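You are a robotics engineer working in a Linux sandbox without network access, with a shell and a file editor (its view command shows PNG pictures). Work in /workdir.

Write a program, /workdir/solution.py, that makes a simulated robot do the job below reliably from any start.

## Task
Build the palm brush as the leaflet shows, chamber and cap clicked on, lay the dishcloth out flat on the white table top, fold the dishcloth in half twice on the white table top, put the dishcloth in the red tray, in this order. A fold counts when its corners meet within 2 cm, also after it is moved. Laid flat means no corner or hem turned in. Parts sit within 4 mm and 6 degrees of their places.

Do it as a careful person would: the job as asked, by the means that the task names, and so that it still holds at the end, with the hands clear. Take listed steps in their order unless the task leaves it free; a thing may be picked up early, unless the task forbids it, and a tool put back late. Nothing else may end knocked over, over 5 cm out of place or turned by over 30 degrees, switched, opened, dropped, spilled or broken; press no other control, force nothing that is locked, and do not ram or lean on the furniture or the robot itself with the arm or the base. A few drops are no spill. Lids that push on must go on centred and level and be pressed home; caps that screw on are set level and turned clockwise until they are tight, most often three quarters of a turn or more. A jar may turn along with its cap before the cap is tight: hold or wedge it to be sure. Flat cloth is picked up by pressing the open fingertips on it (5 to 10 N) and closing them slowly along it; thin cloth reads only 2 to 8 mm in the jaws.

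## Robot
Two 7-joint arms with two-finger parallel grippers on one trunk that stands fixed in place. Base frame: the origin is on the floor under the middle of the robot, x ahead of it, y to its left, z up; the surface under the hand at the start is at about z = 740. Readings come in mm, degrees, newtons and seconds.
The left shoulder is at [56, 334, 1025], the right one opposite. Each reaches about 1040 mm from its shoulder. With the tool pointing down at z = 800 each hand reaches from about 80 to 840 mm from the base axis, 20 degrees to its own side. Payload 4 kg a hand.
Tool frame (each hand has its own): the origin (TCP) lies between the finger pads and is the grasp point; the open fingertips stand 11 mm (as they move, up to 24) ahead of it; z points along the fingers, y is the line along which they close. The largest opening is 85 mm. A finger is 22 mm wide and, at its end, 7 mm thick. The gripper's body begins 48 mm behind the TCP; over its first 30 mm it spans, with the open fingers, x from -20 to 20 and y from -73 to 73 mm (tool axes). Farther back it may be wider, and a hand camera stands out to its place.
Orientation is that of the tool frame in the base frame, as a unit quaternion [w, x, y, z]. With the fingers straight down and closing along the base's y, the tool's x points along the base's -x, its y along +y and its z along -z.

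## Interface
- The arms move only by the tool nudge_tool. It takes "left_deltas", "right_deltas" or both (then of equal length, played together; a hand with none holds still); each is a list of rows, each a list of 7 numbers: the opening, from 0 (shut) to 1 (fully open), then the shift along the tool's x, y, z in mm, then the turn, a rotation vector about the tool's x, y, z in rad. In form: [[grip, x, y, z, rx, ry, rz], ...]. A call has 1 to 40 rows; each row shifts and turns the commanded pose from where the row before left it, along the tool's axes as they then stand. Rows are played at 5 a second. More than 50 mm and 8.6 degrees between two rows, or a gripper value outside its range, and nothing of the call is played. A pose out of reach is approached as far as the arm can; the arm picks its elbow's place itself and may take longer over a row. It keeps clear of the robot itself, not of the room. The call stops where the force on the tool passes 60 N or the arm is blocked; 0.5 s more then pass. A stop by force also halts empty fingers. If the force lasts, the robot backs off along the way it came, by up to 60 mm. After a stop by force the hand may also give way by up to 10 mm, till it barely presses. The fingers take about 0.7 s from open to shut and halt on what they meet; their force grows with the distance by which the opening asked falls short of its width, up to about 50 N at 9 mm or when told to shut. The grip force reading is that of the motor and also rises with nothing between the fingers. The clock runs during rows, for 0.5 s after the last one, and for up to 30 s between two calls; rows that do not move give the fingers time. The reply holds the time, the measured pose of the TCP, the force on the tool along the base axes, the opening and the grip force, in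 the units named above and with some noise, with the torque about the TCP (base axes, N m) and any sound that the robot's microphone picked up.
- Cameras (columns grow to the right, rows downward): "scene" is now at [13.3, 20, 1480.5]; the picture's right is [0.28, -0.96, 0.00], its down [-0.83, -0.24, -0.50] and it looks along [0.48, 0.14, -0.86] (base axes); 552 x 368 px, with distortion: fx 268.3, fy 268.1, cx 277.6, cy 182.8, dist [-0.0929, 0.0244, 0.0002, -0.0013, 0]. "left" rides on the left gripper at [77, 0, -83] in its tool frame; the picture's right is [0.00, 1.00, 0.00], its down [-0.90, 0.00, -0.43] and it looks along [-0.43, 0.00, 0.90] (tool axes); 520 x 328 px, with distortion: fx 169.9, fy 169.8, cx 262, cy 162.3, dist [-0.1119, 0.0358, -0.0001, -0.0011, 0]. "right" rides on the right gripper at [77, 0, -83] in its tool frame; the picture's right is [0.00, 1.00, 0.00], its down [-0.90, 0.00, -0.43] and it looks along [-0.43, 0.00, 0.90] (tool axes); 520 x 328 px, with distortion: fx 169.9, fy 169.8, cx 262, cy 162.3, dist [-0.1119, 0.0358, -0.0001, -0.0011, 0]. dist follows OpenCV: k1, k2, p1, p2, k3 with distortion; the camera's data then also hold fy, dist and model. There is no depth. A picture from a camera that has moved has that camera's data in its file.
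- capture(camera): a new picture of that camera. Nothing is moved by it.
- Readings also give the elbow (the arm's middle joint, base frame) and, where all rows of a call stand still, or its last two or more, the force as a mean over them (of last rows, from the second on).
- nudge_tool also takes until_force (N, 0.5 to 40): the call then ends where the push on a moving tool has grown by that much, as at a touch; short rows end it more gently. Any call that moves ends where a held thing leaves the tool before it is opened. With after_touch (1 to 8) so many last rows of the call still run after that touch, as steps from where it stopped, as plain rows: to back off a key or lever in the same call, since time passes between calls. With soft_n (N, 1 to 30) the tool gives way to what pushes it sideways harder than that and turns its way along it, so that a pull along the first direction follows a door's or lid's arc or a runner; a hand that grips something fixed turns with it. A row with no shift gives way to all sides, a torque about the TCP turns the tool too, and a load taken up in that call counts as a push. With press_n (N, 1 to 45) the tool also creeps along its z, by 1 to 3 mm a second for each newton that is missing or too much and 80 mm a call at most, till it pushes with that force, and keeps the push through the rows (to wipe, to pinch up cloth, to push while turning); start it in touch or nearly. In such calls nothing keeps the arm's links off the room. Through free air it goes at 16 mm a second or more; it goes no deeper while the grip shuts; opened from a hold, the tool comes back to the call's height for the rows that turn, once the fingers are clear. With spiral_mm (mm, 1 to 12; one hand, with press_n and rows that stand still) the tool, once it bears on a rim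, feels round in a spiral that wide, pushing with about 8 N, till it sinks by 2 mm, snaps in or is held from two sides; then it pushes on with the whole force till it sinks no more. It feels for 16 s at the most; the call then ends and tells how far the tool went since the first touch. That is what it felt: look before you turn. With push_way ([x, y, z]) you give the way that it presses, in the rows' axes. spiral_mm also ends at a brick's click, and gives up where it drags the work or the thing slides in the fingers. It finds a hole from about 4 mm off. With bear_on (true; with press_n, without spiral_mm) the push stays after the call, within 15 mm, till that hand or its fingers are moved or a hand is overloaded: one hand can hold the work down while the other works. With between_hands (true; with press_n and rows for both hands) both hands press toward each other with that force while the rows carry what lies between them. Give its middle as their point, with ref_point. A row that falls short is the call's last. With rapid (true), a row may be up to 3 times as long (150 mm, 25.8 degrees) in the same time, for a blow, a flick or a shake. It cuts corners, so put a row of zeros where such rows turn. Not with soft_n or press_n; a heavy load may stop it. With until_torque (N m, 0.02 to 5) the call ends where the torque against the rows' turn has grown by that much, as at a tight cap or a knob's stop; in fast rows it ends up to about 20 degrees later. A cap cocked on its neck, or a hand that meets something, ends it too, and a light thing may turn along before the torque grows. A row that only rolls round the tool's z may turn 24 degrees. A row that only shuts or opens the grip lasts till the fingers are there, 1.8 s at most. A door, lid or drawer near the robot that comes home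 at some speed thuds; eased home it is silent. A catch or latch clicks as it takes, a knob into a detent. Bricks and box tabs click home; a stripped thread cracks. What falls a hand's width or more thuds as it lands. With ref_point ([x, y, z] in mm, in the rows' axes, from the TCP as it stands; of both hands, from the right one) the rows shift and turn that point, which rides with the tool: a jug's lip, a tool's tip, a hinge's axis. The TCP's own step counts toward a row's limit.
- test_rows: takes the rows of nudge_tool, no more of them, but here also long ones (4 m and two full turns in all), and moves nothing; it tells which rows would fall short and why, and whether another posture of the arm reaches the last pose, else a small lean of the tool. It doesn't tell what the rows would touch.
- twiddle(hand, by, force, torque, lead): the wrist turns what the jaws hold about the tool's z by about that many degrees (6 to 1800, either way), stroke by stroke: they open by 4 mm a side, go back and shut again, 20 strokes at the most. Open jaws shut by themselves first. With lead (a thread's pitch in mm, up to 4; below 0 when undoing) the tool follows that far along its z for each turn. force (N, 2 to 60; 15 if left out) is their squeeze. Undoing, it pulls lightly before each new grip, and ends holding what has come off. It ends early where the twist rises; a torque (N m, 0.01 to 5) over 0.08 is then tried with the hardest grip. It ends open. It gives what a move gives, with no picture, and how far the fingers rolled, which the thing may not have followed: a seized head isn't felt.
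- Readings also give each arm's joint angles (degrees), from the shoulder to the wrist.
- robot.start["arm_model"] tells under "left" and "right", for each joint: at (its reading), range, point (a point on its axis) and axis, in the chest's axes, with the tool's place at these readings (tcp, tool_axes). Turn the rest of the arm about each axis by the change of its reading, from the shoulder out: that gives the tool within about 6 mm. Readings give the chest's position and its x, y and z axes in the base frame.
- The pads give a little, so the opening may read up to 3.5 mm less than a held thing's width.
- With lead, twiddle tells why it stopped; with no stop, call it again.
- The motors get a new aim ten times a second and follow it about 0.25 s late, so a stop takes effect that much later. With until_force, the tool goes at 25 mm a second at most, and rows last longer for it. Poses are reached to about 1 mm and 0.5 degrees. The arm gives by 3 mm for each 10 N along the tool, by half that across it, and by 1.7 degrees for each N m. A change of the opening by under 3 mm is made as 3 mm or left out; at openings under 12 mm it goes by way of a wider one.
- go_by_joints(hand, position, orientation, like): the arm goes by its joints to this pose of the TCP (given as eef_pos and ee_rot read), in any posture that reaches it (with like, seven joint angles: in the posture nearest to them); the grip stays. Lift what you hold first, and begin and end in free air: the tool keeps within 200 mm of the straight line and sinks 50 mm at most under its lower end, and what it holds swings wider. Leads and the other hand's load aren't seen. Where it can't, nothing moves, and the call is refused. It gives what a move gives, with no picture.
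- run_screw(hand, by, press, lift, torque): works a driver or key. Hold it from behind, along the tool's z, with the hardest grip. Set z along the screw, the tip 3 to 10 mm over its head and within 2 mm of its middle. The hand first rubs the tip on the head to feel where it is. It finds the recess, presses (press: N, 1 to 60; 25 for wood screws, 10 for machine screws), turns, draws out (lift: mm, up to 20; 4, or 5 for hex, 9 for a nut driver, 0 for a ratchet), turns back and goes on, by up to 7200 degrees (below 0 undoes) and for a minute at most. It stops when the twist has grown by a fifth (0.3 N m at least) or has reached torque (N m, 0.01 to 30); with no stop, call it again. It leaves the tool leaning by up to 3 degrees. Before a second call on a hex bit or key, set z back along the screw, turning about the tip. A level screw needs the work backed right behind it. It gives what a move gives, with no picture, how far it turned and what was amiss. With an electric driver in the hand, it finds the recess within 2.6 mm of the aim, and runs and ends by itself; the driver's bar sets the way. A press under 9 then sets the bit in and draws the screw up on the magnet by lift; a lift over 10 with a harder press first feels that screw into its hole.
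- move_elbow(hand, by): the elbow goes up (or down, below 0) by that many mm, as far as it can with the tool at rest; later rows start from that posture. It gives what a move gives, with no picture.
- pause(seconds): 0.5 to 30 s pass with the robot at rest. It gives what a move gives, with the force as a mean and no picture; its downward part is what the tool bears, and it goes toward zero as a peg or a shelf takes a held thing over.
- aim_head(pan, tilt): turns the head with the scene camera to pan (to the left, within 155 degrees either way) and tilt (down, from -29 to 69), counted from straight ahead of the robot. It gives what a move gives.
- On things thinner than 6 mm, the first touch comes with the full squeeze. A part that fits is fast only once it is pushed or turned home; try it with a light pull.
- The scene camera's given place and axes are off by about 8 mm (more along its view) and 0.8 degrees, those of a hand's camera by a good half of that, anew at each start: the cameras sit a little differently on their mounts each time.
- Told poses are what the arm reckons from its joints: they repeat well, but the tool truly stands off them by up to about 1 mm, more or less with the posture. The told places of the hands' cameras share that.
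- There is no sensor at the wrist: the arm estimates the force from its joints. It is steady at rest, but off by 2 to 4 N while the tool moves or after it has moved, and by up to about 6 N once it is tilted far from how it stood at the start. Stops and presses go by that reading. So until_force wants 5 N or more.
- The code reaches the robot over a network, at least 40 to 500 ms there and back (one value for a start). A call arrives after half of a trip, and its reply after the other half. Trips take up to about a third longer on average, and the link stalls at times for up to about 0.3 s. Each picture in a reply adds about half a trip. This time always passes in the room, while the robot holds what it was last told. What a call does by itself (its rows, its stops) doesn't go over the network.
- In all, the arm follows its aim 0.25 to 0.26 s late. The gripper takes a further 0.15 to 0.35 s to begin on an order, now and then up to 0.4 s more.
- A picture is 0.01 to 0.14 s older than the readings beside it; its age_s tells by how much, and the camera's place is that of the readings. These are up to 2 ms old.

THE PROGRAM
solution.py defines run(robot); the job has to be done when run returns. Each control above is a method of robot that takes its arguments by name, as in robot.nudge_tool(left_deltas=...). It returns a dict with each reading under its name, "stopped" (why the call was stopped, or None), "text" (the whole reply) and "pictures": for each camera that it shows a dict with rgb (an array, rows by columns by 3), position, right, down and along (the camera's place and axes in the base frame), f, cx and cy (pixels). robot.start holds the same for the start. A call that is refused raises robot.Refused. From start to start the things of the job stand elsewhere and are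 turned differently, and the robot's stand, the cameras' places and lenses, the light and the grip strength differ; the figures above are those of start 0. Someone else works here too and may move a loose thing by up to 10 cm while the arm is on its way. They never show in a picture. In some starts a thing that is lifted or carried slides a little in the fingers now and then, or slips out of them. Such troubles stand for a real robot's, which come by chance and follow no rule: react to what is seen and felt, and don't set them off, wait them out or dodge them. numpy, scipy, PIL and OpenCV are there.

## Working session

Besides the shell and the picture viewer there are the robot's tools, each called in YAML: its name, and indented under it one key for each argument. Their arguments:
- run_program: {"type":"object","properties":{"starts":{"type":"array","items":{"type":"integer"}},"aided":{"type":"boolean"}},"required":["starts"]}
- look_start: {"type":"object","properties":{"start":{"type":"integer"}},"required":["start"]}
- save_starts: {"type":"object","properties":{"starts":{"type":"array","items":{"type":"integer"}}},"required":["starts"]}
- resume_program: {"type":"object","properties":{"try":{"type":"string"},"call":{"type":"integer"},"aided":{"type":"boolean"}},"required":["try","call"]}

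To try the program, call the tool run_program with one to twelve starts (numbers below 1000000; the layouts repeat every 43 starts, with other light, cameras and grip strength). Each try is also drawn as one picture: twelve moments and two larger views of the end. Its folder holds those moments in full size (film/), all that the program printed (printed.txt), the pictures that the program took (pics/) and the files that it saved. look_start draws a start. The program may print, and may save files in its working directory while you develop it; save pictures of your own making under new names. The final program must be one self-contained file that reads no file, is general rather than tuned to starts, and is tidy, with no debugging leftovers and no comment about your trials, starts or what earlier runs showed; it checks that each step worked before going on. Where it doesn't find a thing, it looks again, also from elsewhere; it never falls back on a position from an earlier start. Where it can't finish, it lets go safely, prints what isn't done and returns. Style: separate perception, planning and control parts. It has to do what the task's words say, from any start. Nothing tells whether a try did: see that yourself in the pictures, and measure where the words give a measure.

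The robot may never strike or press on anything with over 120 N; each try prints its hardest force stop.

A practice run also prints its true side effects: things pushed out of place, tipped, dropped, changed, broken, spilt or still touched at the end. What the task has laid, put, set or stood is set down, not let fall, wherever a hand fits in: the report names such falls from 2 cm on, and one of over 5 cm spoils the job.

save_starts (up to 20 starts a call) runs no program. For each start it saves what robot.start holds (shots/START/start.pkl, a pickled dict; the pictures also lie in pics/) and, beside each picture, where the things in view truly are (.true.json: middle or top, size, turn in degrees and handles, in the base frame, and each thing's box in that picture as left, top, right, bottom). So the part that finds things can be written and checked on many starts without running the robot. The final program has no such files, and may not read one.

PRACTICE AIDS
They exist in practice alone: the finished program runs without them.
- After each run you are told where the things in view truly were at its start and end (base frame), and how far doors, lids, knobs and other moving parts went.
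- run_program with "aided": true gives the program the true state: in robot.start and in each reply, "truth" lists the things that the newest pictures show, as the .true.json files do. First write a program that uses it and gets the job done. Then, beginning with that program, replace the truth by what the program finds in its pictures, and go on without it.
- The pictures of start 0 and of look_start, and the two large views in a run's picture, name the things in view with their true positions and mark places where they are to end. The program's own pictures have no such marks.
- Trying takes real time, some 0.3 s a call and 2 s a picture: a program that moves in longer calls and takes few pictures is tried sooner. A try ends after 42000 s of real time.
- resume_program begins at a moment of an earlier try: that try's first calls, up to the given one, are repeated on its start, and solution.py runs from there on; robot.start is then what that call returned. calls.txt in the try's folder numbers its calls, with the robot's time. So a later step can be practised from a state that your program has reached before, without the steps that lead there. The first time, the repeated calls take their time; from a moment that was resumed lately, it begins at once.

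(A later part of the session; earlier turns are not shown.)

View /workdir/v/a.png

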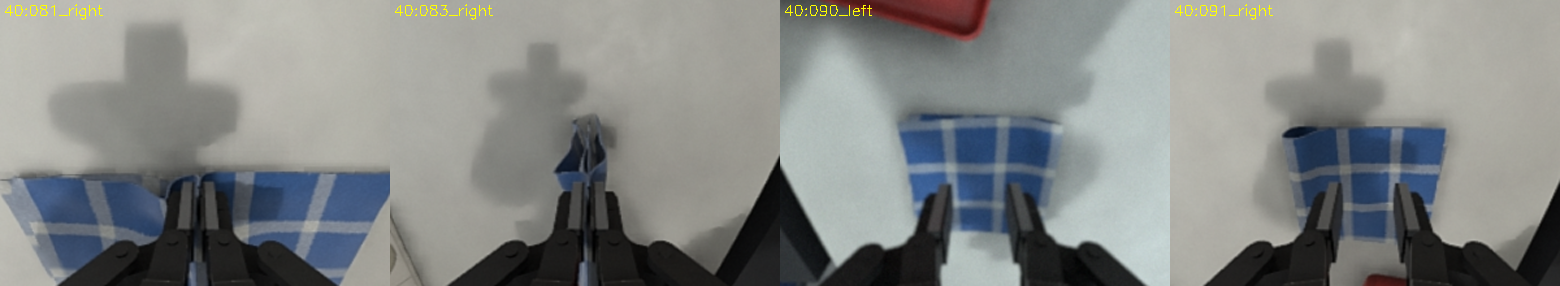

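```bash
cd /workdir && ls runs | tail -5 && wc src/*.py tools/*.py | tail -50
```

```text
041_start40
042_start40
043_start40
044_start40
045_start40
  373  1393 20256 src/base.py
   23    46  1048 src/exp1.py
   16    41   873 src/exp10.py
   31   105  1649 src/exp11.py
   23    61  1166 src/exp12.py
   16    33   786 src/exp13.py
   26    68  1300 src/exp14.py
   25    83  1184 src/exp15.py
   27    99  1255 src/exp16.py
   16    66   854 src/exp17.py
   33   141  2036 src/exp18.py
   26    98  1429 src/exp19.py
   32    70  1646 src/exp2.py
   18    46  1031 src/exp20.py
   34   143  2100 src/exp21.py
   26    91  1650 src/exp22.py
   14    34   714 src/exp23.py
   25    98  1616 src/exp24.py
   32   111  1943 src/exp25.py
   17    61  1143 src/exp26.py
   12    30   756 src/exp27.py
   17    56  1196 src/exp28.py
   12    31   817 src/exp29.py
   31    76  1447 src/exp3.py
   17    56  1239 src/exp30.py
   16    46   989 src/exp31.py
   12    30   804 src/exp32.py
   26    76  1722 src/exp33.py
   23    75  1732 src/exp34.py
    3     4   138 src/exp35.py
   15    45  1102 src/exp36.py
    2     4    52 src/exp37.py
   21    51  1217 src/exp4.py
   14    34   756 src/exp5.py
   13    29   511 src/exp6.py
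   14    38   836 src/exp7.py
   18    45   858 src/exp8.py
   24    70  1204 src/exp9.py
    6    33   424 tools/m.py
   18    64   931 tools/montage.py
    7    20   276 tools/truth.py
 1154  3801 64686 total
```

```bash
cd /workdir && cat src/base.py
```

```text
import math, time, pickle, os
import numpy as np, cv2
from scipy.spatial.transform import Rotation as Rot

def quat2R(q): return Rot.from_quat([q[1],q[2],q[3],q[0]]).as_matrix()
def R2quat(R):
    x,y,z,w=Rot.from_matrix(R).as_quat(); return [w,x,y,z]
DOWN=np.array([[-1,0,0],[0,1,0],[0,0,-1.]])
def Rz(d): return Rot.from_euler('z',d,degrees=True).as_matrix()
def Ry(d): return Rot.from_euler('y',d,degrees=True).as_matrix()
def Rx(d): return Rot.from_euler('x',d,degrees=True).as_matrix()
def down(yaw=0,pitch=0,roll=0): return Rz(yaw)@DOWN@Ry(pitch)@Rx(roll)

class Bot:
    def __init__(s,robot):
        s.r=robot; s.last=robot.start; s.grip={h:min(1,robot.start[h+'_grip_width']/85) for h in('left','right')}
    def pose(s,h): return np.array(s.last[h+'_eef_pos'],float),quat2R(s.last[h+'_ee_rot'])
    def rows(s,h,way,step=40,turn=7.5):
        p,R=s.pose(h); rows=[]
        for w in way:
            q,S,g=w[:3]; st=w[3] if len(w)>3 else step
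            q=p if q is None else np.array(q,float); S=R if S is None else S
            if g is None: g=s.grip[h]
            rv=Rot.from_matrix(R.T@S).as_rotvec()
            n=max(1,int(math.ceil(max(np.linalg.norm(q-p)/st,np.degrees(np.linalg.norm(rv))/turn))))
            g0=s.grip[h]
            for i in range(n):
                Ri=R@Rot.from_rotvec(rv*i/n).as_matrix()
                rows.append([float(g0+(g-g0)*(i+1)/n)]+list(map(float,Ri.T@(q-p)/n))+list(map(float,rv/n)))
            s.grip[h]=g; p,R=q,S
        return rows
    def play(s,h,rows,**kw):
        for i in range(0,len(rows),40):
            s.last=s.r.nudge_tool(**{h+'_deltas':rows[i:i+40]},**kw)
            if s.last['stopped']: break
        return s.last
    def go(s,h,p=None,R=None,g=None,step=40,**kw):
        return s.play(h,s.rows(h,[(p,R,g)],step),**kw)
    def cap(s,c,name=None):
        r=s.r.capture(camera=c); s.last={**s.last,**r}
        pic=r['pictures'][c]
        if name:
            pickle.dump({'pic':pic,'truth':r.get('truth'),'read':{k:v for k,v in r.items() if k not in('pictures','truth')}},open(name+'.pkl','wb'))
        return pic
def T(r):
    t=r['truth']
    if isinstance(t,dict) and 'things' in t: t=t['things']
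    return {x['name']:x for x in t}
def st(b,h,tag=''):
    l=b.last; print(tag,l['time'],l[h+'_eef_pos'],'F',l[h+'_wrist_force'],'w',l[h+'_grip_width'],l[h+'_grasp_force'],[x[:220] for x in l['text'].split('\n') if not x.startswith(('left_','right_','time','chest','head','right joints','left joints'))])
def reach(w): return math.sqrt(57.15**2-(w/2-5.8)**2)-33.05
def rows2(b,way,step=30,turn=6):
    """way: list of {hand:(p,R,g)} (optional key 'step')"""
    cur={h:b.pose(h) for h in('left','right')}
    hands=sorted({h for w in way for h in w if h!='step'})
    rows={h:[] for h in hands}
    for w in way:
        tg={}; n=1; stp=w.get('step',step)
        for h in hands:
            p,R=cur[h]; q,S,g=w.get(h,(None,None,None))
            q=p if q is None else np.array(q,float); S=R if S is None else S; g=b.grip[h] if g is None else g
            rv=Rot.from_matrix(R.T@S).as_rotvec(); tg[h]=(q,S,g,rv)
            n=max(n,int(math.ceil(max(np.linalg.norm(q-p)/stp,np.degrees(np.linalg.norm(rv))/turn))))
        for h in hands:
            p,R=cur[h]; q,S,g,rv=tg[h]; g0=b.grip[h]
            for i in range(n):
                Ri=R@Rot.from_rotvec(rv*i/n).as_matrix()
                rows[h].append([float(min(1,max(0,g0+(g-g0)*(i+1)/n)))]+list(map(float,Ri.T@(q-p)/n))+list(map(float,rv/n)))
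            b.grip[h]=g; cur[h]=(q,S)
    return rows
def go2(b,way,step=30,turn=6,**kw):
    if isinstance(way,dict): way=[way]
    rows=rows2(b,way,step,turn); n=len(next(iter(rows.values())))
    for i in range(0,n,40):
        b.last=b.r.nudge_tool(**{h+'_deltas':r[i:i+40] for h,r in rows.items()},**kw)
        x=[x[:200] for x in b.last['text'].split('\n') if 'reach' in x or 'stopped' in x or 'heard' in x]
        if x: print('  !',b.last['time'],x)
        if b.last['stopped']: break
    return b.last
def cl(b,tag=''):
    t=T(b.last).get('dishcloth')
    print('  cloth',tag,b.last['time'],t and ([[int(v) for v in c] for c in t['own_corners']],t['top_z'],t['lies_open'],{k:v for k,v in t.items() if k not in('own_corners','top_z','lies_open','corners','name','box')}))
    return t
def pinch(b,h,xy,R,w0=40,f=7,n=10,z0=790,zt=740):
    b.go(h,[xy[0],xy[1],z0],R,w0/85)
    b.go(h,[xy[0],xy[1],zt+reach(w0)-8],R,step=4,until_force=5)
    z=b.pose(h)[0][2]
    b.play(h,[[w0/85,0,0,0,0,0,0]]*2+[[w0/85*(1-(i+1)/n),0,0,0,0,0,0] for i in range(n)]+[[0,0,0,0,0,0,0]]*2,press_n=f)
    b.grip[h]=0
    st(b,h,f'pinch (tip {z-reach(w0):.1f})')
def corners(b): return np.array(T(b.last)['dishcloth']['own_corners'])
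def unit(v): v=np.array(v,float); return v/np.linalg.norm(v)
def ang(v): return math.degrees(math.atan2(v[1],v[0]))
def yaw_for(closing,lo=-180):
    """yaw in [lo,lo+180) whose closing line is along vector"""
    return (ang(closing)-90-lo)%180+lo
def wipe(b,h,xy,d,dist,R,f=3,g=0.15):
    b.go(h,[*xy,790],R,g)
    b.go(h,[*xy,757],R,step=4,until_force=5); z=b.pose(h)[0][2]
    n=int(math.ceil(dist/8)); v=R.T@np.array([d[0],d[1],0])*dist/n
    b.play(h,[[g,*map(float,v),0,0,0]]*n,press_n=f); st(b,h,f'wipe z{z:.1f}')
    p=b.pose(h)[0]; b.go(h,[p[0],p[1],800],R)
def pinch2(b,h,xy,R,w0=30,f=7,ws=None,shift=0,z0=780,zt=740,quiet=False):
    """shift: tool-y travel during closing"""
    b.go(h,[xy[0],xy[1],z0],R,w0/85)
    b.go(h,[xy[0],xy[1],zt+reach(w0)-6],R,step=4,until_force=5)
    z=b.pose(h)[0][2]; t0=b.last['time']
    if ws is None: ws=[w for w in np.arange(w0-6,12,-6)]+[0]
    rows=[[w0/85,0,0,0,0,0,0]]; wp=w0
    for w in ws:
        rows.append([w/85,0,shift*(wp-w)/w0,0,0,0,0]); wp=w
    rows+=[[0,0,0,0,0,0,0]]*2
    b.play(h,rows,press_n=f); b.grip[h]=0
    if not quiet: st(b,h,f'pinch (tip {z-reach(w0):.1f}, {b.last["time"]-t0:.1f}s)')
def rel(b,h,k,d):
    c=corners(b)[k]; p=b.pose(h)[0]; e=c-p
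    return f'corner rel tip: out {e[:2]@d:.0f} side {e[0]*d[1]-e[1]*d[0]:.0f} up {e[2]+24:.0f}  w {b.last[h+"_grip_width"]} f {b.last[h+"_grasp_force"]}'
def sides(b):
    c=corners(b); return [int(np.linalg.norm(c[i]-c[(i+1)%4])) for i in range(4)],[int(np.linalg.norm(c[i]-c[i+2])) for i in range(2)]
SH={'left':np.array([56,334.]),'right':np.array([56,-334.])}
def leaned(h,xy,yaw,lim=700):
    v=np.array(xy[:2])-SH[h]; r=np.linalg.norm(v); a=math.degrees(math.asin(min(0.7,max(0,(r-lim)/300))))
    u=v/r
    return Rot.from_rotvec(np.radians(a)*np.array([u[1],-u[0],0])).as_matrix()@down(yaw)
def tcp_for(tip,R,w=0): return np.array(tip,float)-R[:,2]*reach(w)
def pinch3(b,h,tip,R,w0,press=1.8,z0=755,rows=None):
    """position-controlled pinch; tip=xy"""
    b.go(h,tcp_for([*tip,z0],R,w0),R,w0/85)
    b.go(h,tcp_for([*tip,734],R,w0),R,step=4,until_force=5)
    zt=(b.pose(h)[0]+R[:,2]*reach(w0))[2]
    n=rows or max(2,int(w0/7)); ws=list(np.linspace(w0,12,n))[1:]+[0]
    rr=[[w0/85,0,0,press,0,0,0]]; wp=w0
    for w in ws:
        rr.append([w/85,0,0,float(reach(wp)-reach(w))-0.02,0,0,0]); wp=w
    rr+=[[0,0,0,0,0,0,0]]*3
    t0=b.last['time']; b.play(h,rr); b.grip[h]=0
    return f"tip{zt:.1f} F{b.last[h+'_wrist_force'][2]} t{b.last['time']-t0:.1f} {b.last['stopped'] or ''}"
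def tipof(b,h,w=0):
    p,R=b.pose(h); return p+R[:,2]*reach(w)
def lean_for(h,xy,d,lim=705):
    """orientation closing along d, pitched only as needed for reach"""
    lo=-200 if h=='right' else -215
    R=down(yaw_for(d,lo)); v=np.array(xy[:2])-SH[h]; x=R[:2,0]
    for a in range(0,45,2):
        for s in (1,-1):
            S=R@Ry(s*a)
            if np.linalg.norm(v-310*S[:2,2])<=lim: return S
    return S
def diag(c,k): return unit(unit(c[k]-c[(k+1)%4])+unit(c[k]-c[k-1]))
def tips(d):
    return {h:(tcp_for(v[0],v[1]),v[1],v[2] if len(v)>2 else None) for h,v in d.items()}
def gap(b,i,j): c=corners(b); return [int(x) for x in c[i]-c[j]]
def pinch3(b,h,tip,R,w0,press=1.5,z0=752):
    b.go(h,tcp_for([*tip,z0],R,w0),R,w0/85)
    b.go(h,tcp_for([*tip,732],R,w0),R,step=4,until_force=5)
    zt=tipof(b,h,w0)[2]; up=R.T@[0,0,1.]
    rr=[[w0/85,*map(float,-up*press),0,0,0]]; wp=w0
    for w in ([24,4.5] if w0<50 else [w0-20,24,4.5]):
        rr.append([w/85,0,0,float(reach(wp)-reach(w)),0,0,0]); wp=w
    b.play(h,rr)
    b.play(h,[[wp/85,*map(float,up*(press+1.5)),0,0,0]])
    b.play(h,[[0,0,0,0,0,0,0]]); b.grip[h]=0
    return f"tip{zt:.1f} j7 {b.last[h+'_joint angles'][6]}"
def lean_for(h,xy,d,lim=705):
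    v=np.array(xy[:2])-SH[h]; az=ang(v)
    lo=az-178 if h=='right' else az-8
    R=down(yaw_for(d,lo))
    for a in range(0,45,2):
        for s in (1,-1):
            S=R@Ry(s*a)
            if np.linalg.norm(v-310*S[:2,2])<=lim: return S
    return S
def startno():
    import re
    m=re.findall(r'start(\d+)',os.getcwd()); return int(m[-1]) if m else -1
def rolled(R,d,deg):
    """tilt so that the finger on the +d side is lower"""
    return Rot.from_rotvec(np.radians(deg)*np.array([-d[1],d[0],0])).as_matrix()@R
def pinch4(b,h,tip,R,w0,mode,z0=756):
    b.go(h,tcp_for([*tip,z0],R,w0),R,w0/85)
    b.go(h,tcp_for([*tip,730],R,w0),R,step=4,until_force=5)
    zt=tipof(b,h,w0)[2]; up=R.T@[0,0,1.]; t0=b.last['time']; F0=b.last[h+'_wrist_force'][2]
    if mode[0]=='pos':
        _,press,ws=mode
        rr=[[w0/85,*map(float,-up*press),0,0,0]]; wp=w0
        for w in ws:
            rr.append([w/85,0,0,float(reach(wp)-reach(w)),0,0,0]); wp=w
        b.play(h,rr)
    else:
        _,f,ws=mode; press=1.5
        b.play(h,[[w0/85,0,0,0,0,0,0]]*2+[[w/85,0,0,0,0,0,0] for w in ws],press_n=f); wp=ws[-1]
    F1=b.last[h+'_wrist_force'][2]; z1=tipof(b,h,wp)[2]; t1=b.last['time']; w1=b.last[h+'_grip_width']
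    b.play(h,[[wp/85,*map(float,up*(press+1.5)),0,0,0]])
    b.play(h,[[0,0,0,0,0,0,0]]); b.grip[h]=0
    return f"tip{zt:.1f}>{z1:.1f} F{F0}>{F1} w{w1} t{t1-t0:.1f}"
def pinch5(b,G,w0=40,f=8,z0=748):
    """G: {hand:(tip xy,R)}"""
    go2(b,{h:(tcp_for([*G[h][0],z0],G[h][1],w0),G[h][1],w0/85) for h in G})
    ws=[w0]*4+[w for w in np.arange(w0-7,11,-7)]+[7]
    t0=b.last['time']
    b.last=b.r.nudge_tool(**{h+'_deltas':[[float(w)/85,0,0,0,0,0,0] for w in ws] for h in G},press_n=f)
    s={h:f"tip{tipof(b,h,7)[2]:.1f} F{b.last[h+'_wrist_force'][2]} w{b.last[h+'_grip_width']} t{b.last['time']-t0:.1f}" for h in G}
    b.last=b.r.nudge_tool(**{h+'_deltas':[[7/85,0,0,-2.5,0,0,0]] for h in G})
    b.last=b.r.nudge_tool(**{h+'_deltas':[[0,0,0,0,0,0,0]] for h in G})
    for h in G: b.grip[h]=0
    return s
def grasp_for(h,c,d,a=30,w0=40,roll=2.5):
    P=np.array(c[:2])-d*(a-w0/2); return P,rolled(lean_for(h,P,d),d,roll)
def rot(axis,deg): return Rot.from_rotvec(np.radians(deg)*unit(axis)).as_matrix()
def U3(v): return np.array([v[0],v[1],0.])
def show(b,tag):
    c=corners(b); t=T(b.last)['dishcloth']; print(tag,b.last['time'],[[int(x) for x in k] for k in c],sides(b)[0],t['top_z'],t['lies_open'])
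def grasp_yaw(c,d,yaw,a=36,w0=46,roll=2,pitch=0):
    """yaw: wanted yaw (nearest one that closes along d is taken)"""
    P=np.array(c[:2])-d*(a-w0/2); return P,rolled(down(yaw_for(d,yaw-90),pitch),d,roll)
def turn_over(R,D,d2,t,theta):
    a=(ang(-d2)-ang(D)+180)%360-180
    Y=Rz(a*t); o=Y@U3(D)
    return rot([o[1],-o[0],0],theta*t)@Y@R
def pinch6(b,G,w0,thick,f=8):
    """G: {hand:(tip xy,R level,d)}; roll keeps the outer finger on the table"""
    def ro(w): return math.degrees(math.asin(min(thick/(w+7),0.22)))
    R={h:rolled(G[h][1],G[h][2],ro(w0)) for h in G}
    go2(b,{h:(tcp_for([*G[h][0],745+thick],R[h],w0),R[h],w0/85) for h in G})
    ws=[w0]*4+[w for w in np.arange(w0-7,11+thick,-7)]+[4+2*thick]; rows={}
    for h in G:
        d=G[h][2]; ax=R[h].T@[-d[1],d[0],0]; wp=w0; rr=[]
        for w in ws:
            a=math.radians(ro(max(w,22))-ro(max(wp,22))); rv=ax*a; wp=w
            sh=-np.cross(rv,[0,0,22])
            rr.append([float(w)/85,*map(float,sh),*map(float,rv)])
        rows[h+'_deltas']=rr
    b.last=b.r.nudge_tool(**rows,press_n=f)
    s={h:f"tip{tipof(b,h,7)[2]:.1f} F{b.last[h+'_wrist_force'][2]} w{b.last[h+'_grip_width']}" for h in G}
    b.last=b.r.nudge_tool(**{h+'_deltas':[[ws[-1]/85,0,0,-2.5,0,0,0]] for h in G})
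    b.last=b.r.nudge_tool(**{h+'_deltas':[[0,0,0,0,0,0,0]] for h in G})
    for h in G: b.grip[h]=0; s[h]+=f" > w{b.last[h+'_grip_width']} f{b.last[h+'_grasp_force']}"
    return s
def spread(b):
    c=corners(b); return max(np.linalg.norm(p-q) for p in c for q in c).round(), max(np.linalg.norm((p-q)[:2]) for p in c for q in c).round()
def pinch7(b,G,w0,f=10,wend=9,z0=748):
    go2(b,{h:(tcp_for([*G[h][0],z0],G[h][1],w0),G[h][1],w0/85) for h in G})
    ws=[w0]*4+[w for w in np.arange(w0-7,wend+4,-7)]+[wend]
    b.last=b.r.nudge_tool(**{h+'_deltas':[[float(w)/85,0,0,0,0,0,0] for w in ws] for h in G},press_n=f)
    s={h:f"tip{tipof(b,h,7)[2]:.1f} w{b.last[h+'_grip_width']}" for h in G}
    b.last=b.r.nudge_tool(**{h+'_deltas':[[wend/85,0,0,-.3*f,0,0,0]] for h in G})
    b.last=b.r.nudge_tool(**{h+'_deltas':[[0,0,0,0,0,0,0]] for h in G})
    for h in G: b.grip[h]=0; s[h]+=f" > w{b.last[h+'_grip_width']} f{b.last[h+'_grasp_force']}"
    for k in range(2):
        W=[h for h in G if b.last[h+'_grasp_force']<25]
        if not W: break
        b.last=b.r.nudge_tool(**{h+'_deltas':[[(b.last[h+'_grip_width']+3.5)/85,0,0,0,0,0,0]] for h in W})
        for h in W: s[h]+=f" (w{b.last[h+'_grip_width']} f{b.last[h+'_grasp_force']})"
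        b.last=b.r.nudge_tool(**{h+'_deltas':[[0,0,0,0,0,0,0]] for h in W})
        for h in W: s[h]+=f" > w{b.last[h+'_grip_width']} f{b.last[h+'_grasp_force']}"
    return s
def pitched(P,R,toward,deg):
    """lean the wrist toward a horizontal direction about the closing axis; keep touching corner at P"""
    x=R[:,0]; s=1 if x[:2]@toward>0 else -1
    S=R@Ry(-s*deg)
    return P-unit(x[:2])*s*min(9,deg*1.5),S
def sweep(b,h,corner,d,yaw,zs=744.5,inset=72,w1=70,roll=-3,f=5):
    R=rolled(down(yaw_for(d,yaw-90)),d,roll); P=np.array(corner[:2])-d*inset
    go2(b,tips({h:([*P,800],R,0)}),turn=8,step=45)
    go2(b,tips({h:([*P,zs+3],R,0)}),step=15)
    ws=[0,0,0]+list(np.linspace(0,w1,9)[1:]); rr=[]; wp=0
    for w in ws:
        rr.append([float(w)/85,0,float(np.sign(R[:2,1]@d)*(w-wp)/2),float(reach(wp)-reach(w)),0,0,0]); wp=w
    b.play(h,rr,press_n=f); b.grip[h]=w1/85
    return R
def dab(b,h,xy,R,zs=744.5,f=12):
    go2(b,{h:(b.pose(h)[0]*[1,1,0]+[0,0,810],None,None)})
    go2(b,tips({h:([*xy,785],R,0)}))
    go2(b,tips({h:([*xy,zs+3],R,0)}),step=10)
    b.play(h,[[0]*7]*4,press_n=f)
    go2(b,{h:(b.pose(h)[0]+[0,0,40],None,None)})
def leanto(h,tip,R,lim=715):
    """tilt R toward own shoulder until the wrist is in reach"""
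    s=np.array([*SH[h],1025.]); v=unit(np.array(tip[:2])-s[:2])
    for a in range(0,60,2):
        S=rot([v[1],-v[0],0],a)@R
        if np.linalg.norm(np.array(tip)-333*S[:,2]-s)<=lim: break
    return S
def pinch8(b,G,w0,f=25,wend=14,z0=748,dw=8):
    go2(b,{h:(tcp_for([*G[h][0],z0],G[h][1],w0),G[h][1],w0/85) for h in G})
    ws=[w0]*4+[w for w in np.arange(w0-dw,wend+3.5,-dw)]+[wend]; t0=b.last['time']
    b.last=b.r.nudge_tool(**{h+'_deltas':[[float(w)/85,0,0,0,0,0,0] for w in ws] for h in G},press_n=f)
    s={h:f"t{b.last['time']-t0:.1f} tip{tipof(b,h,wend)[2]:.1f} w{b.last[h+'_grip_width']} F{b.last[h+'_wrist_force'][2]}" for h in G}
    b.last=b.r.nudge_tool(**{h+'_deltas':[[wend/85,0,0,-1.5,0,0,0]] for h in G})
    for h in G: s[h]+=f" > tip{tipof(b,h,wend)[2]:.1f} w{b.last[h+'_grip_width']} F{b.last[h+'_wrist_force'][2]}"
    b.last=b.r.nudge_tool(**{h+'_deltas':[[0,0,0,0,0,0,0]] for h in G})
    for h in G: b.grip[h]=0; s[h]+=f" > w{b.last[h+'_grip_width']} f{b.last[h+'_grasp_force']}"
    return s
def runno():
    import re
    return int(re.findall(r'(\d+)_start\d+',os.getcwd())[-1])
def pinch9(b,G,w0,f=10,wend=5,z0=748,dw=7,up=0):
    go2(b,{h:(tcp_for([*G[h][0],z0],G[h][1],w0),G[h][1],w0/85) for h in G})
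    ws=[w0]*4+[w for w in np.arange(w0-dw,wend+3.5,-dw)]+[wend]; t0=b.last['time']
    b.last=b.r.nudge_tool(**{h+'_deltas':[[float(w)/85,0,0,0,0,0,0] for w in ws] for h in G},press_n=f)
    s={h:f"t{b.last['time']-t0:.1f} tip{tipof(b,h,wend)[2]:.1f} w{b.last[h+'_grip_width']} f{b.last[h+'_grasp_force']}" for h in G}
    b.last=b.r.nudge_tool(**{h+'_deltas':[[0,0,0,-up,0,0,0]] for h in G})
    for h in G: b.grip[h]=0; s[h]+=f" > w{b.last[h+'_grip_width']} f{b.last[h+'_grasp_force']}"
    for k in range(2):
        W=[h for h in G if b.last[h+'_grasp_force']<25]
        if not W: break
        b.last=b.r.nudge_tool(**{h+'_deltas':[[(b.last[h+'_grip_width']+3.2)/85,0,0,0,0,0,0]] for h in W})
        b.last=b.r.nudge_tool(**{h+'_deltas':[[0,0,0,0,0,0,0]] for h in W})
        for h in W: s[h]+=f" >> w{b.last[h+'_grip_width']} f{b.last[h+'_grasp_force']}"
    return s
SG={'left':1,'right':-1}; H=('left','right')
def dirv(a): return np.array([math.cos(math.radians(a)),math.sin(math.radians(a))])
def unwrap(h,p,yaw):
    az=ang(np.array(p[:2])-SH[h])
    return az+(yaw-az)%360 if h=='left' else az-(az-yaw)%360
def yaw_of(R): return ang(R[:2,1])-90
def spin(b,want):
    rows={}
    for h,y in want.items():
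        p,R=b.pose(h); rows[h]=y-unwrap(h,p,yaw_of(R))
    n=int(max(abs(v) for v in rows.values())/22)+1
    b.last=b.r.nudge_tool(**{h+'_deltas':[[b.grip[h],0,0,0,0,0,-math.radians(v)/n]]*n for h,v in rows.items()})
def wristd(h,tip,R): return np.linalg.norm(np.array(tip)-333*R[:,2]-[*SH[h],1025.])
def bar(m,z,th,s,fwd=None,lean=0,pitch=(0,0)):
    """hands on a line (right->left = th), cameras outward; lean: wrists toward fwd"""
    v=dirv(th); out={}
    for h,pt in zip(H,pitch):
        p=[*(np.array(m)+v*SG[h]*s/2),z]; R=down(th+180 if h=='left' else th,-pt)
        if fwd is not None:
            for a in range(int(lean),60):
                S=rot([-fwd[1],fwd[0],0],a)@R
                if wristd(h,p,S)<722: break
            else: S=rot([-fwd[1],fwd[0],0],lean)@R
            R=S
        out[h]=(p,R)
    return out
def pin(B): return {h:(np.array(B[h][0][:2]),B[h][1]) for h in B}
def unpinch(b,h,w1,f=6):
    ws=[8,8]+list(np.arange(14,w1+1,7))
    b.last=b.r.nudge_tool(**{h+'_deltas':[[float(w)/85,0,0,0,0,0,0] for w in ws]},press_n=f); b.grip[h]=ws[-1]/85
def trials(b,L):
    h='right'
    go2(b,{'left':([450,200,1000],down(200),None)},turn=8,step=45)
    for k,(ins,dy,w0,f,roll) in enumerate(L):
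        b.cap('scene'); c=corners(b)[:,:2]; e=unit(c[0]-c[1]); n=np.array([-e[1],e[0]]); M=(c[0]+c[1])/2
        R=down(ang(n)+dy)@Rx(roll); G={h:(M+n*ins,R)}
        if k==0: go2(b,tips({h:([*G[h][0],830],down(60),w0/85)}),turn=8)
        go2(b,tips({h:([*G[h][0],790],R,w0/85)}),turn=8); b.cap('right'); s0=sides(b)[0]; ov=-((c[2]+c[3])/2-M)@n
        s=pinch9(b,G,w0,f)[h]; p=b.pose(h)[0]; s1=sides(b)[0]
        go2(b,{h:(p+[0,0,45],None,None)},step=15); s2=sides(b)[0]; b.cap('right')
        print(L[k],f'over{ov:.0f}',s[s.index('>'):],s0[::2],s1[::2],s2[::2])
        go2(b,{h:(p+[0,0,3],None,None)},step=15); unpinch(b,h,w0+8)
        go2(b,{h:(p+[0,0,50],None,None)})
def gather(b,G,w0,f=10,wend=8,z0=747):
    go2(b,{h:(tcp_for([*G[h][0],z0],G[h][1],w0),G[h][1],w0/85) for h in G})
    ws=[w0]*4+[w for w in np.arange(w0-7,wend+3.5,-7)]+[wend]
    b.last=b.r.nudge_tool(**{h+'_deltas':[[float(w)/85,0,0,0,0,0,0] for w in ws] for h in G},press_n=f)
    for h in G: b.grip[h]=wend/85
    go2(b,{h:(tcp_for([*G[h][0],750],G[h][1],wend),G[h][1],None) for h in G})
def fold2(b,ins=12,w1=40,w2=40,S=None):
    b.cap('scene')
    c=corners(b)[:,:2]; e=unit(c[0]+c[3]-c[1]-c[2]); n=np.array([-e[1],e[0]]); th=ang(n); s=147-12-ins; m=c.mean(0)+n*(ins+s/2); pt=(4,0)
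    G=pin(bar(m,0,th,s,pitch=pt))
    go2(b,tips(bar(m,790,th,s,pitch=pt)))
    if w1: gather(b,G,w1); print(sides(b)[0])
    print(pinch9(b,G,w2,10)); show(b,'pinched'); b.cap('right')
    go2(b,tips(bar(m,885,th,s,pitch=pt)),step=20); show(b,'up'); b.cap('right')
    f=dirv(0); S=np.array([480.,m[1]])
    go2(b,tips(bar(S-f*190,885,90,s,pitch=pt)),step=25)
    go2(b,[tips(bar(S-f*t,z,90,s,f,l,pt)) for t,z,l in((150,858,0),(25,774,8),(0,751,12))],step=15); show(b,'laid')
    go2(b,{h:(None,None,30/85) for h in H})
    go2(b,[tips(bar(S+f*t,z,90,s,f,l,pt)) for t,z,l in((25,770,12),(25,800,5),(-50,830,0))],step=12); show(b,'fold2'); print(spread(b))
    b.cap('left'); b.cap('right')
```

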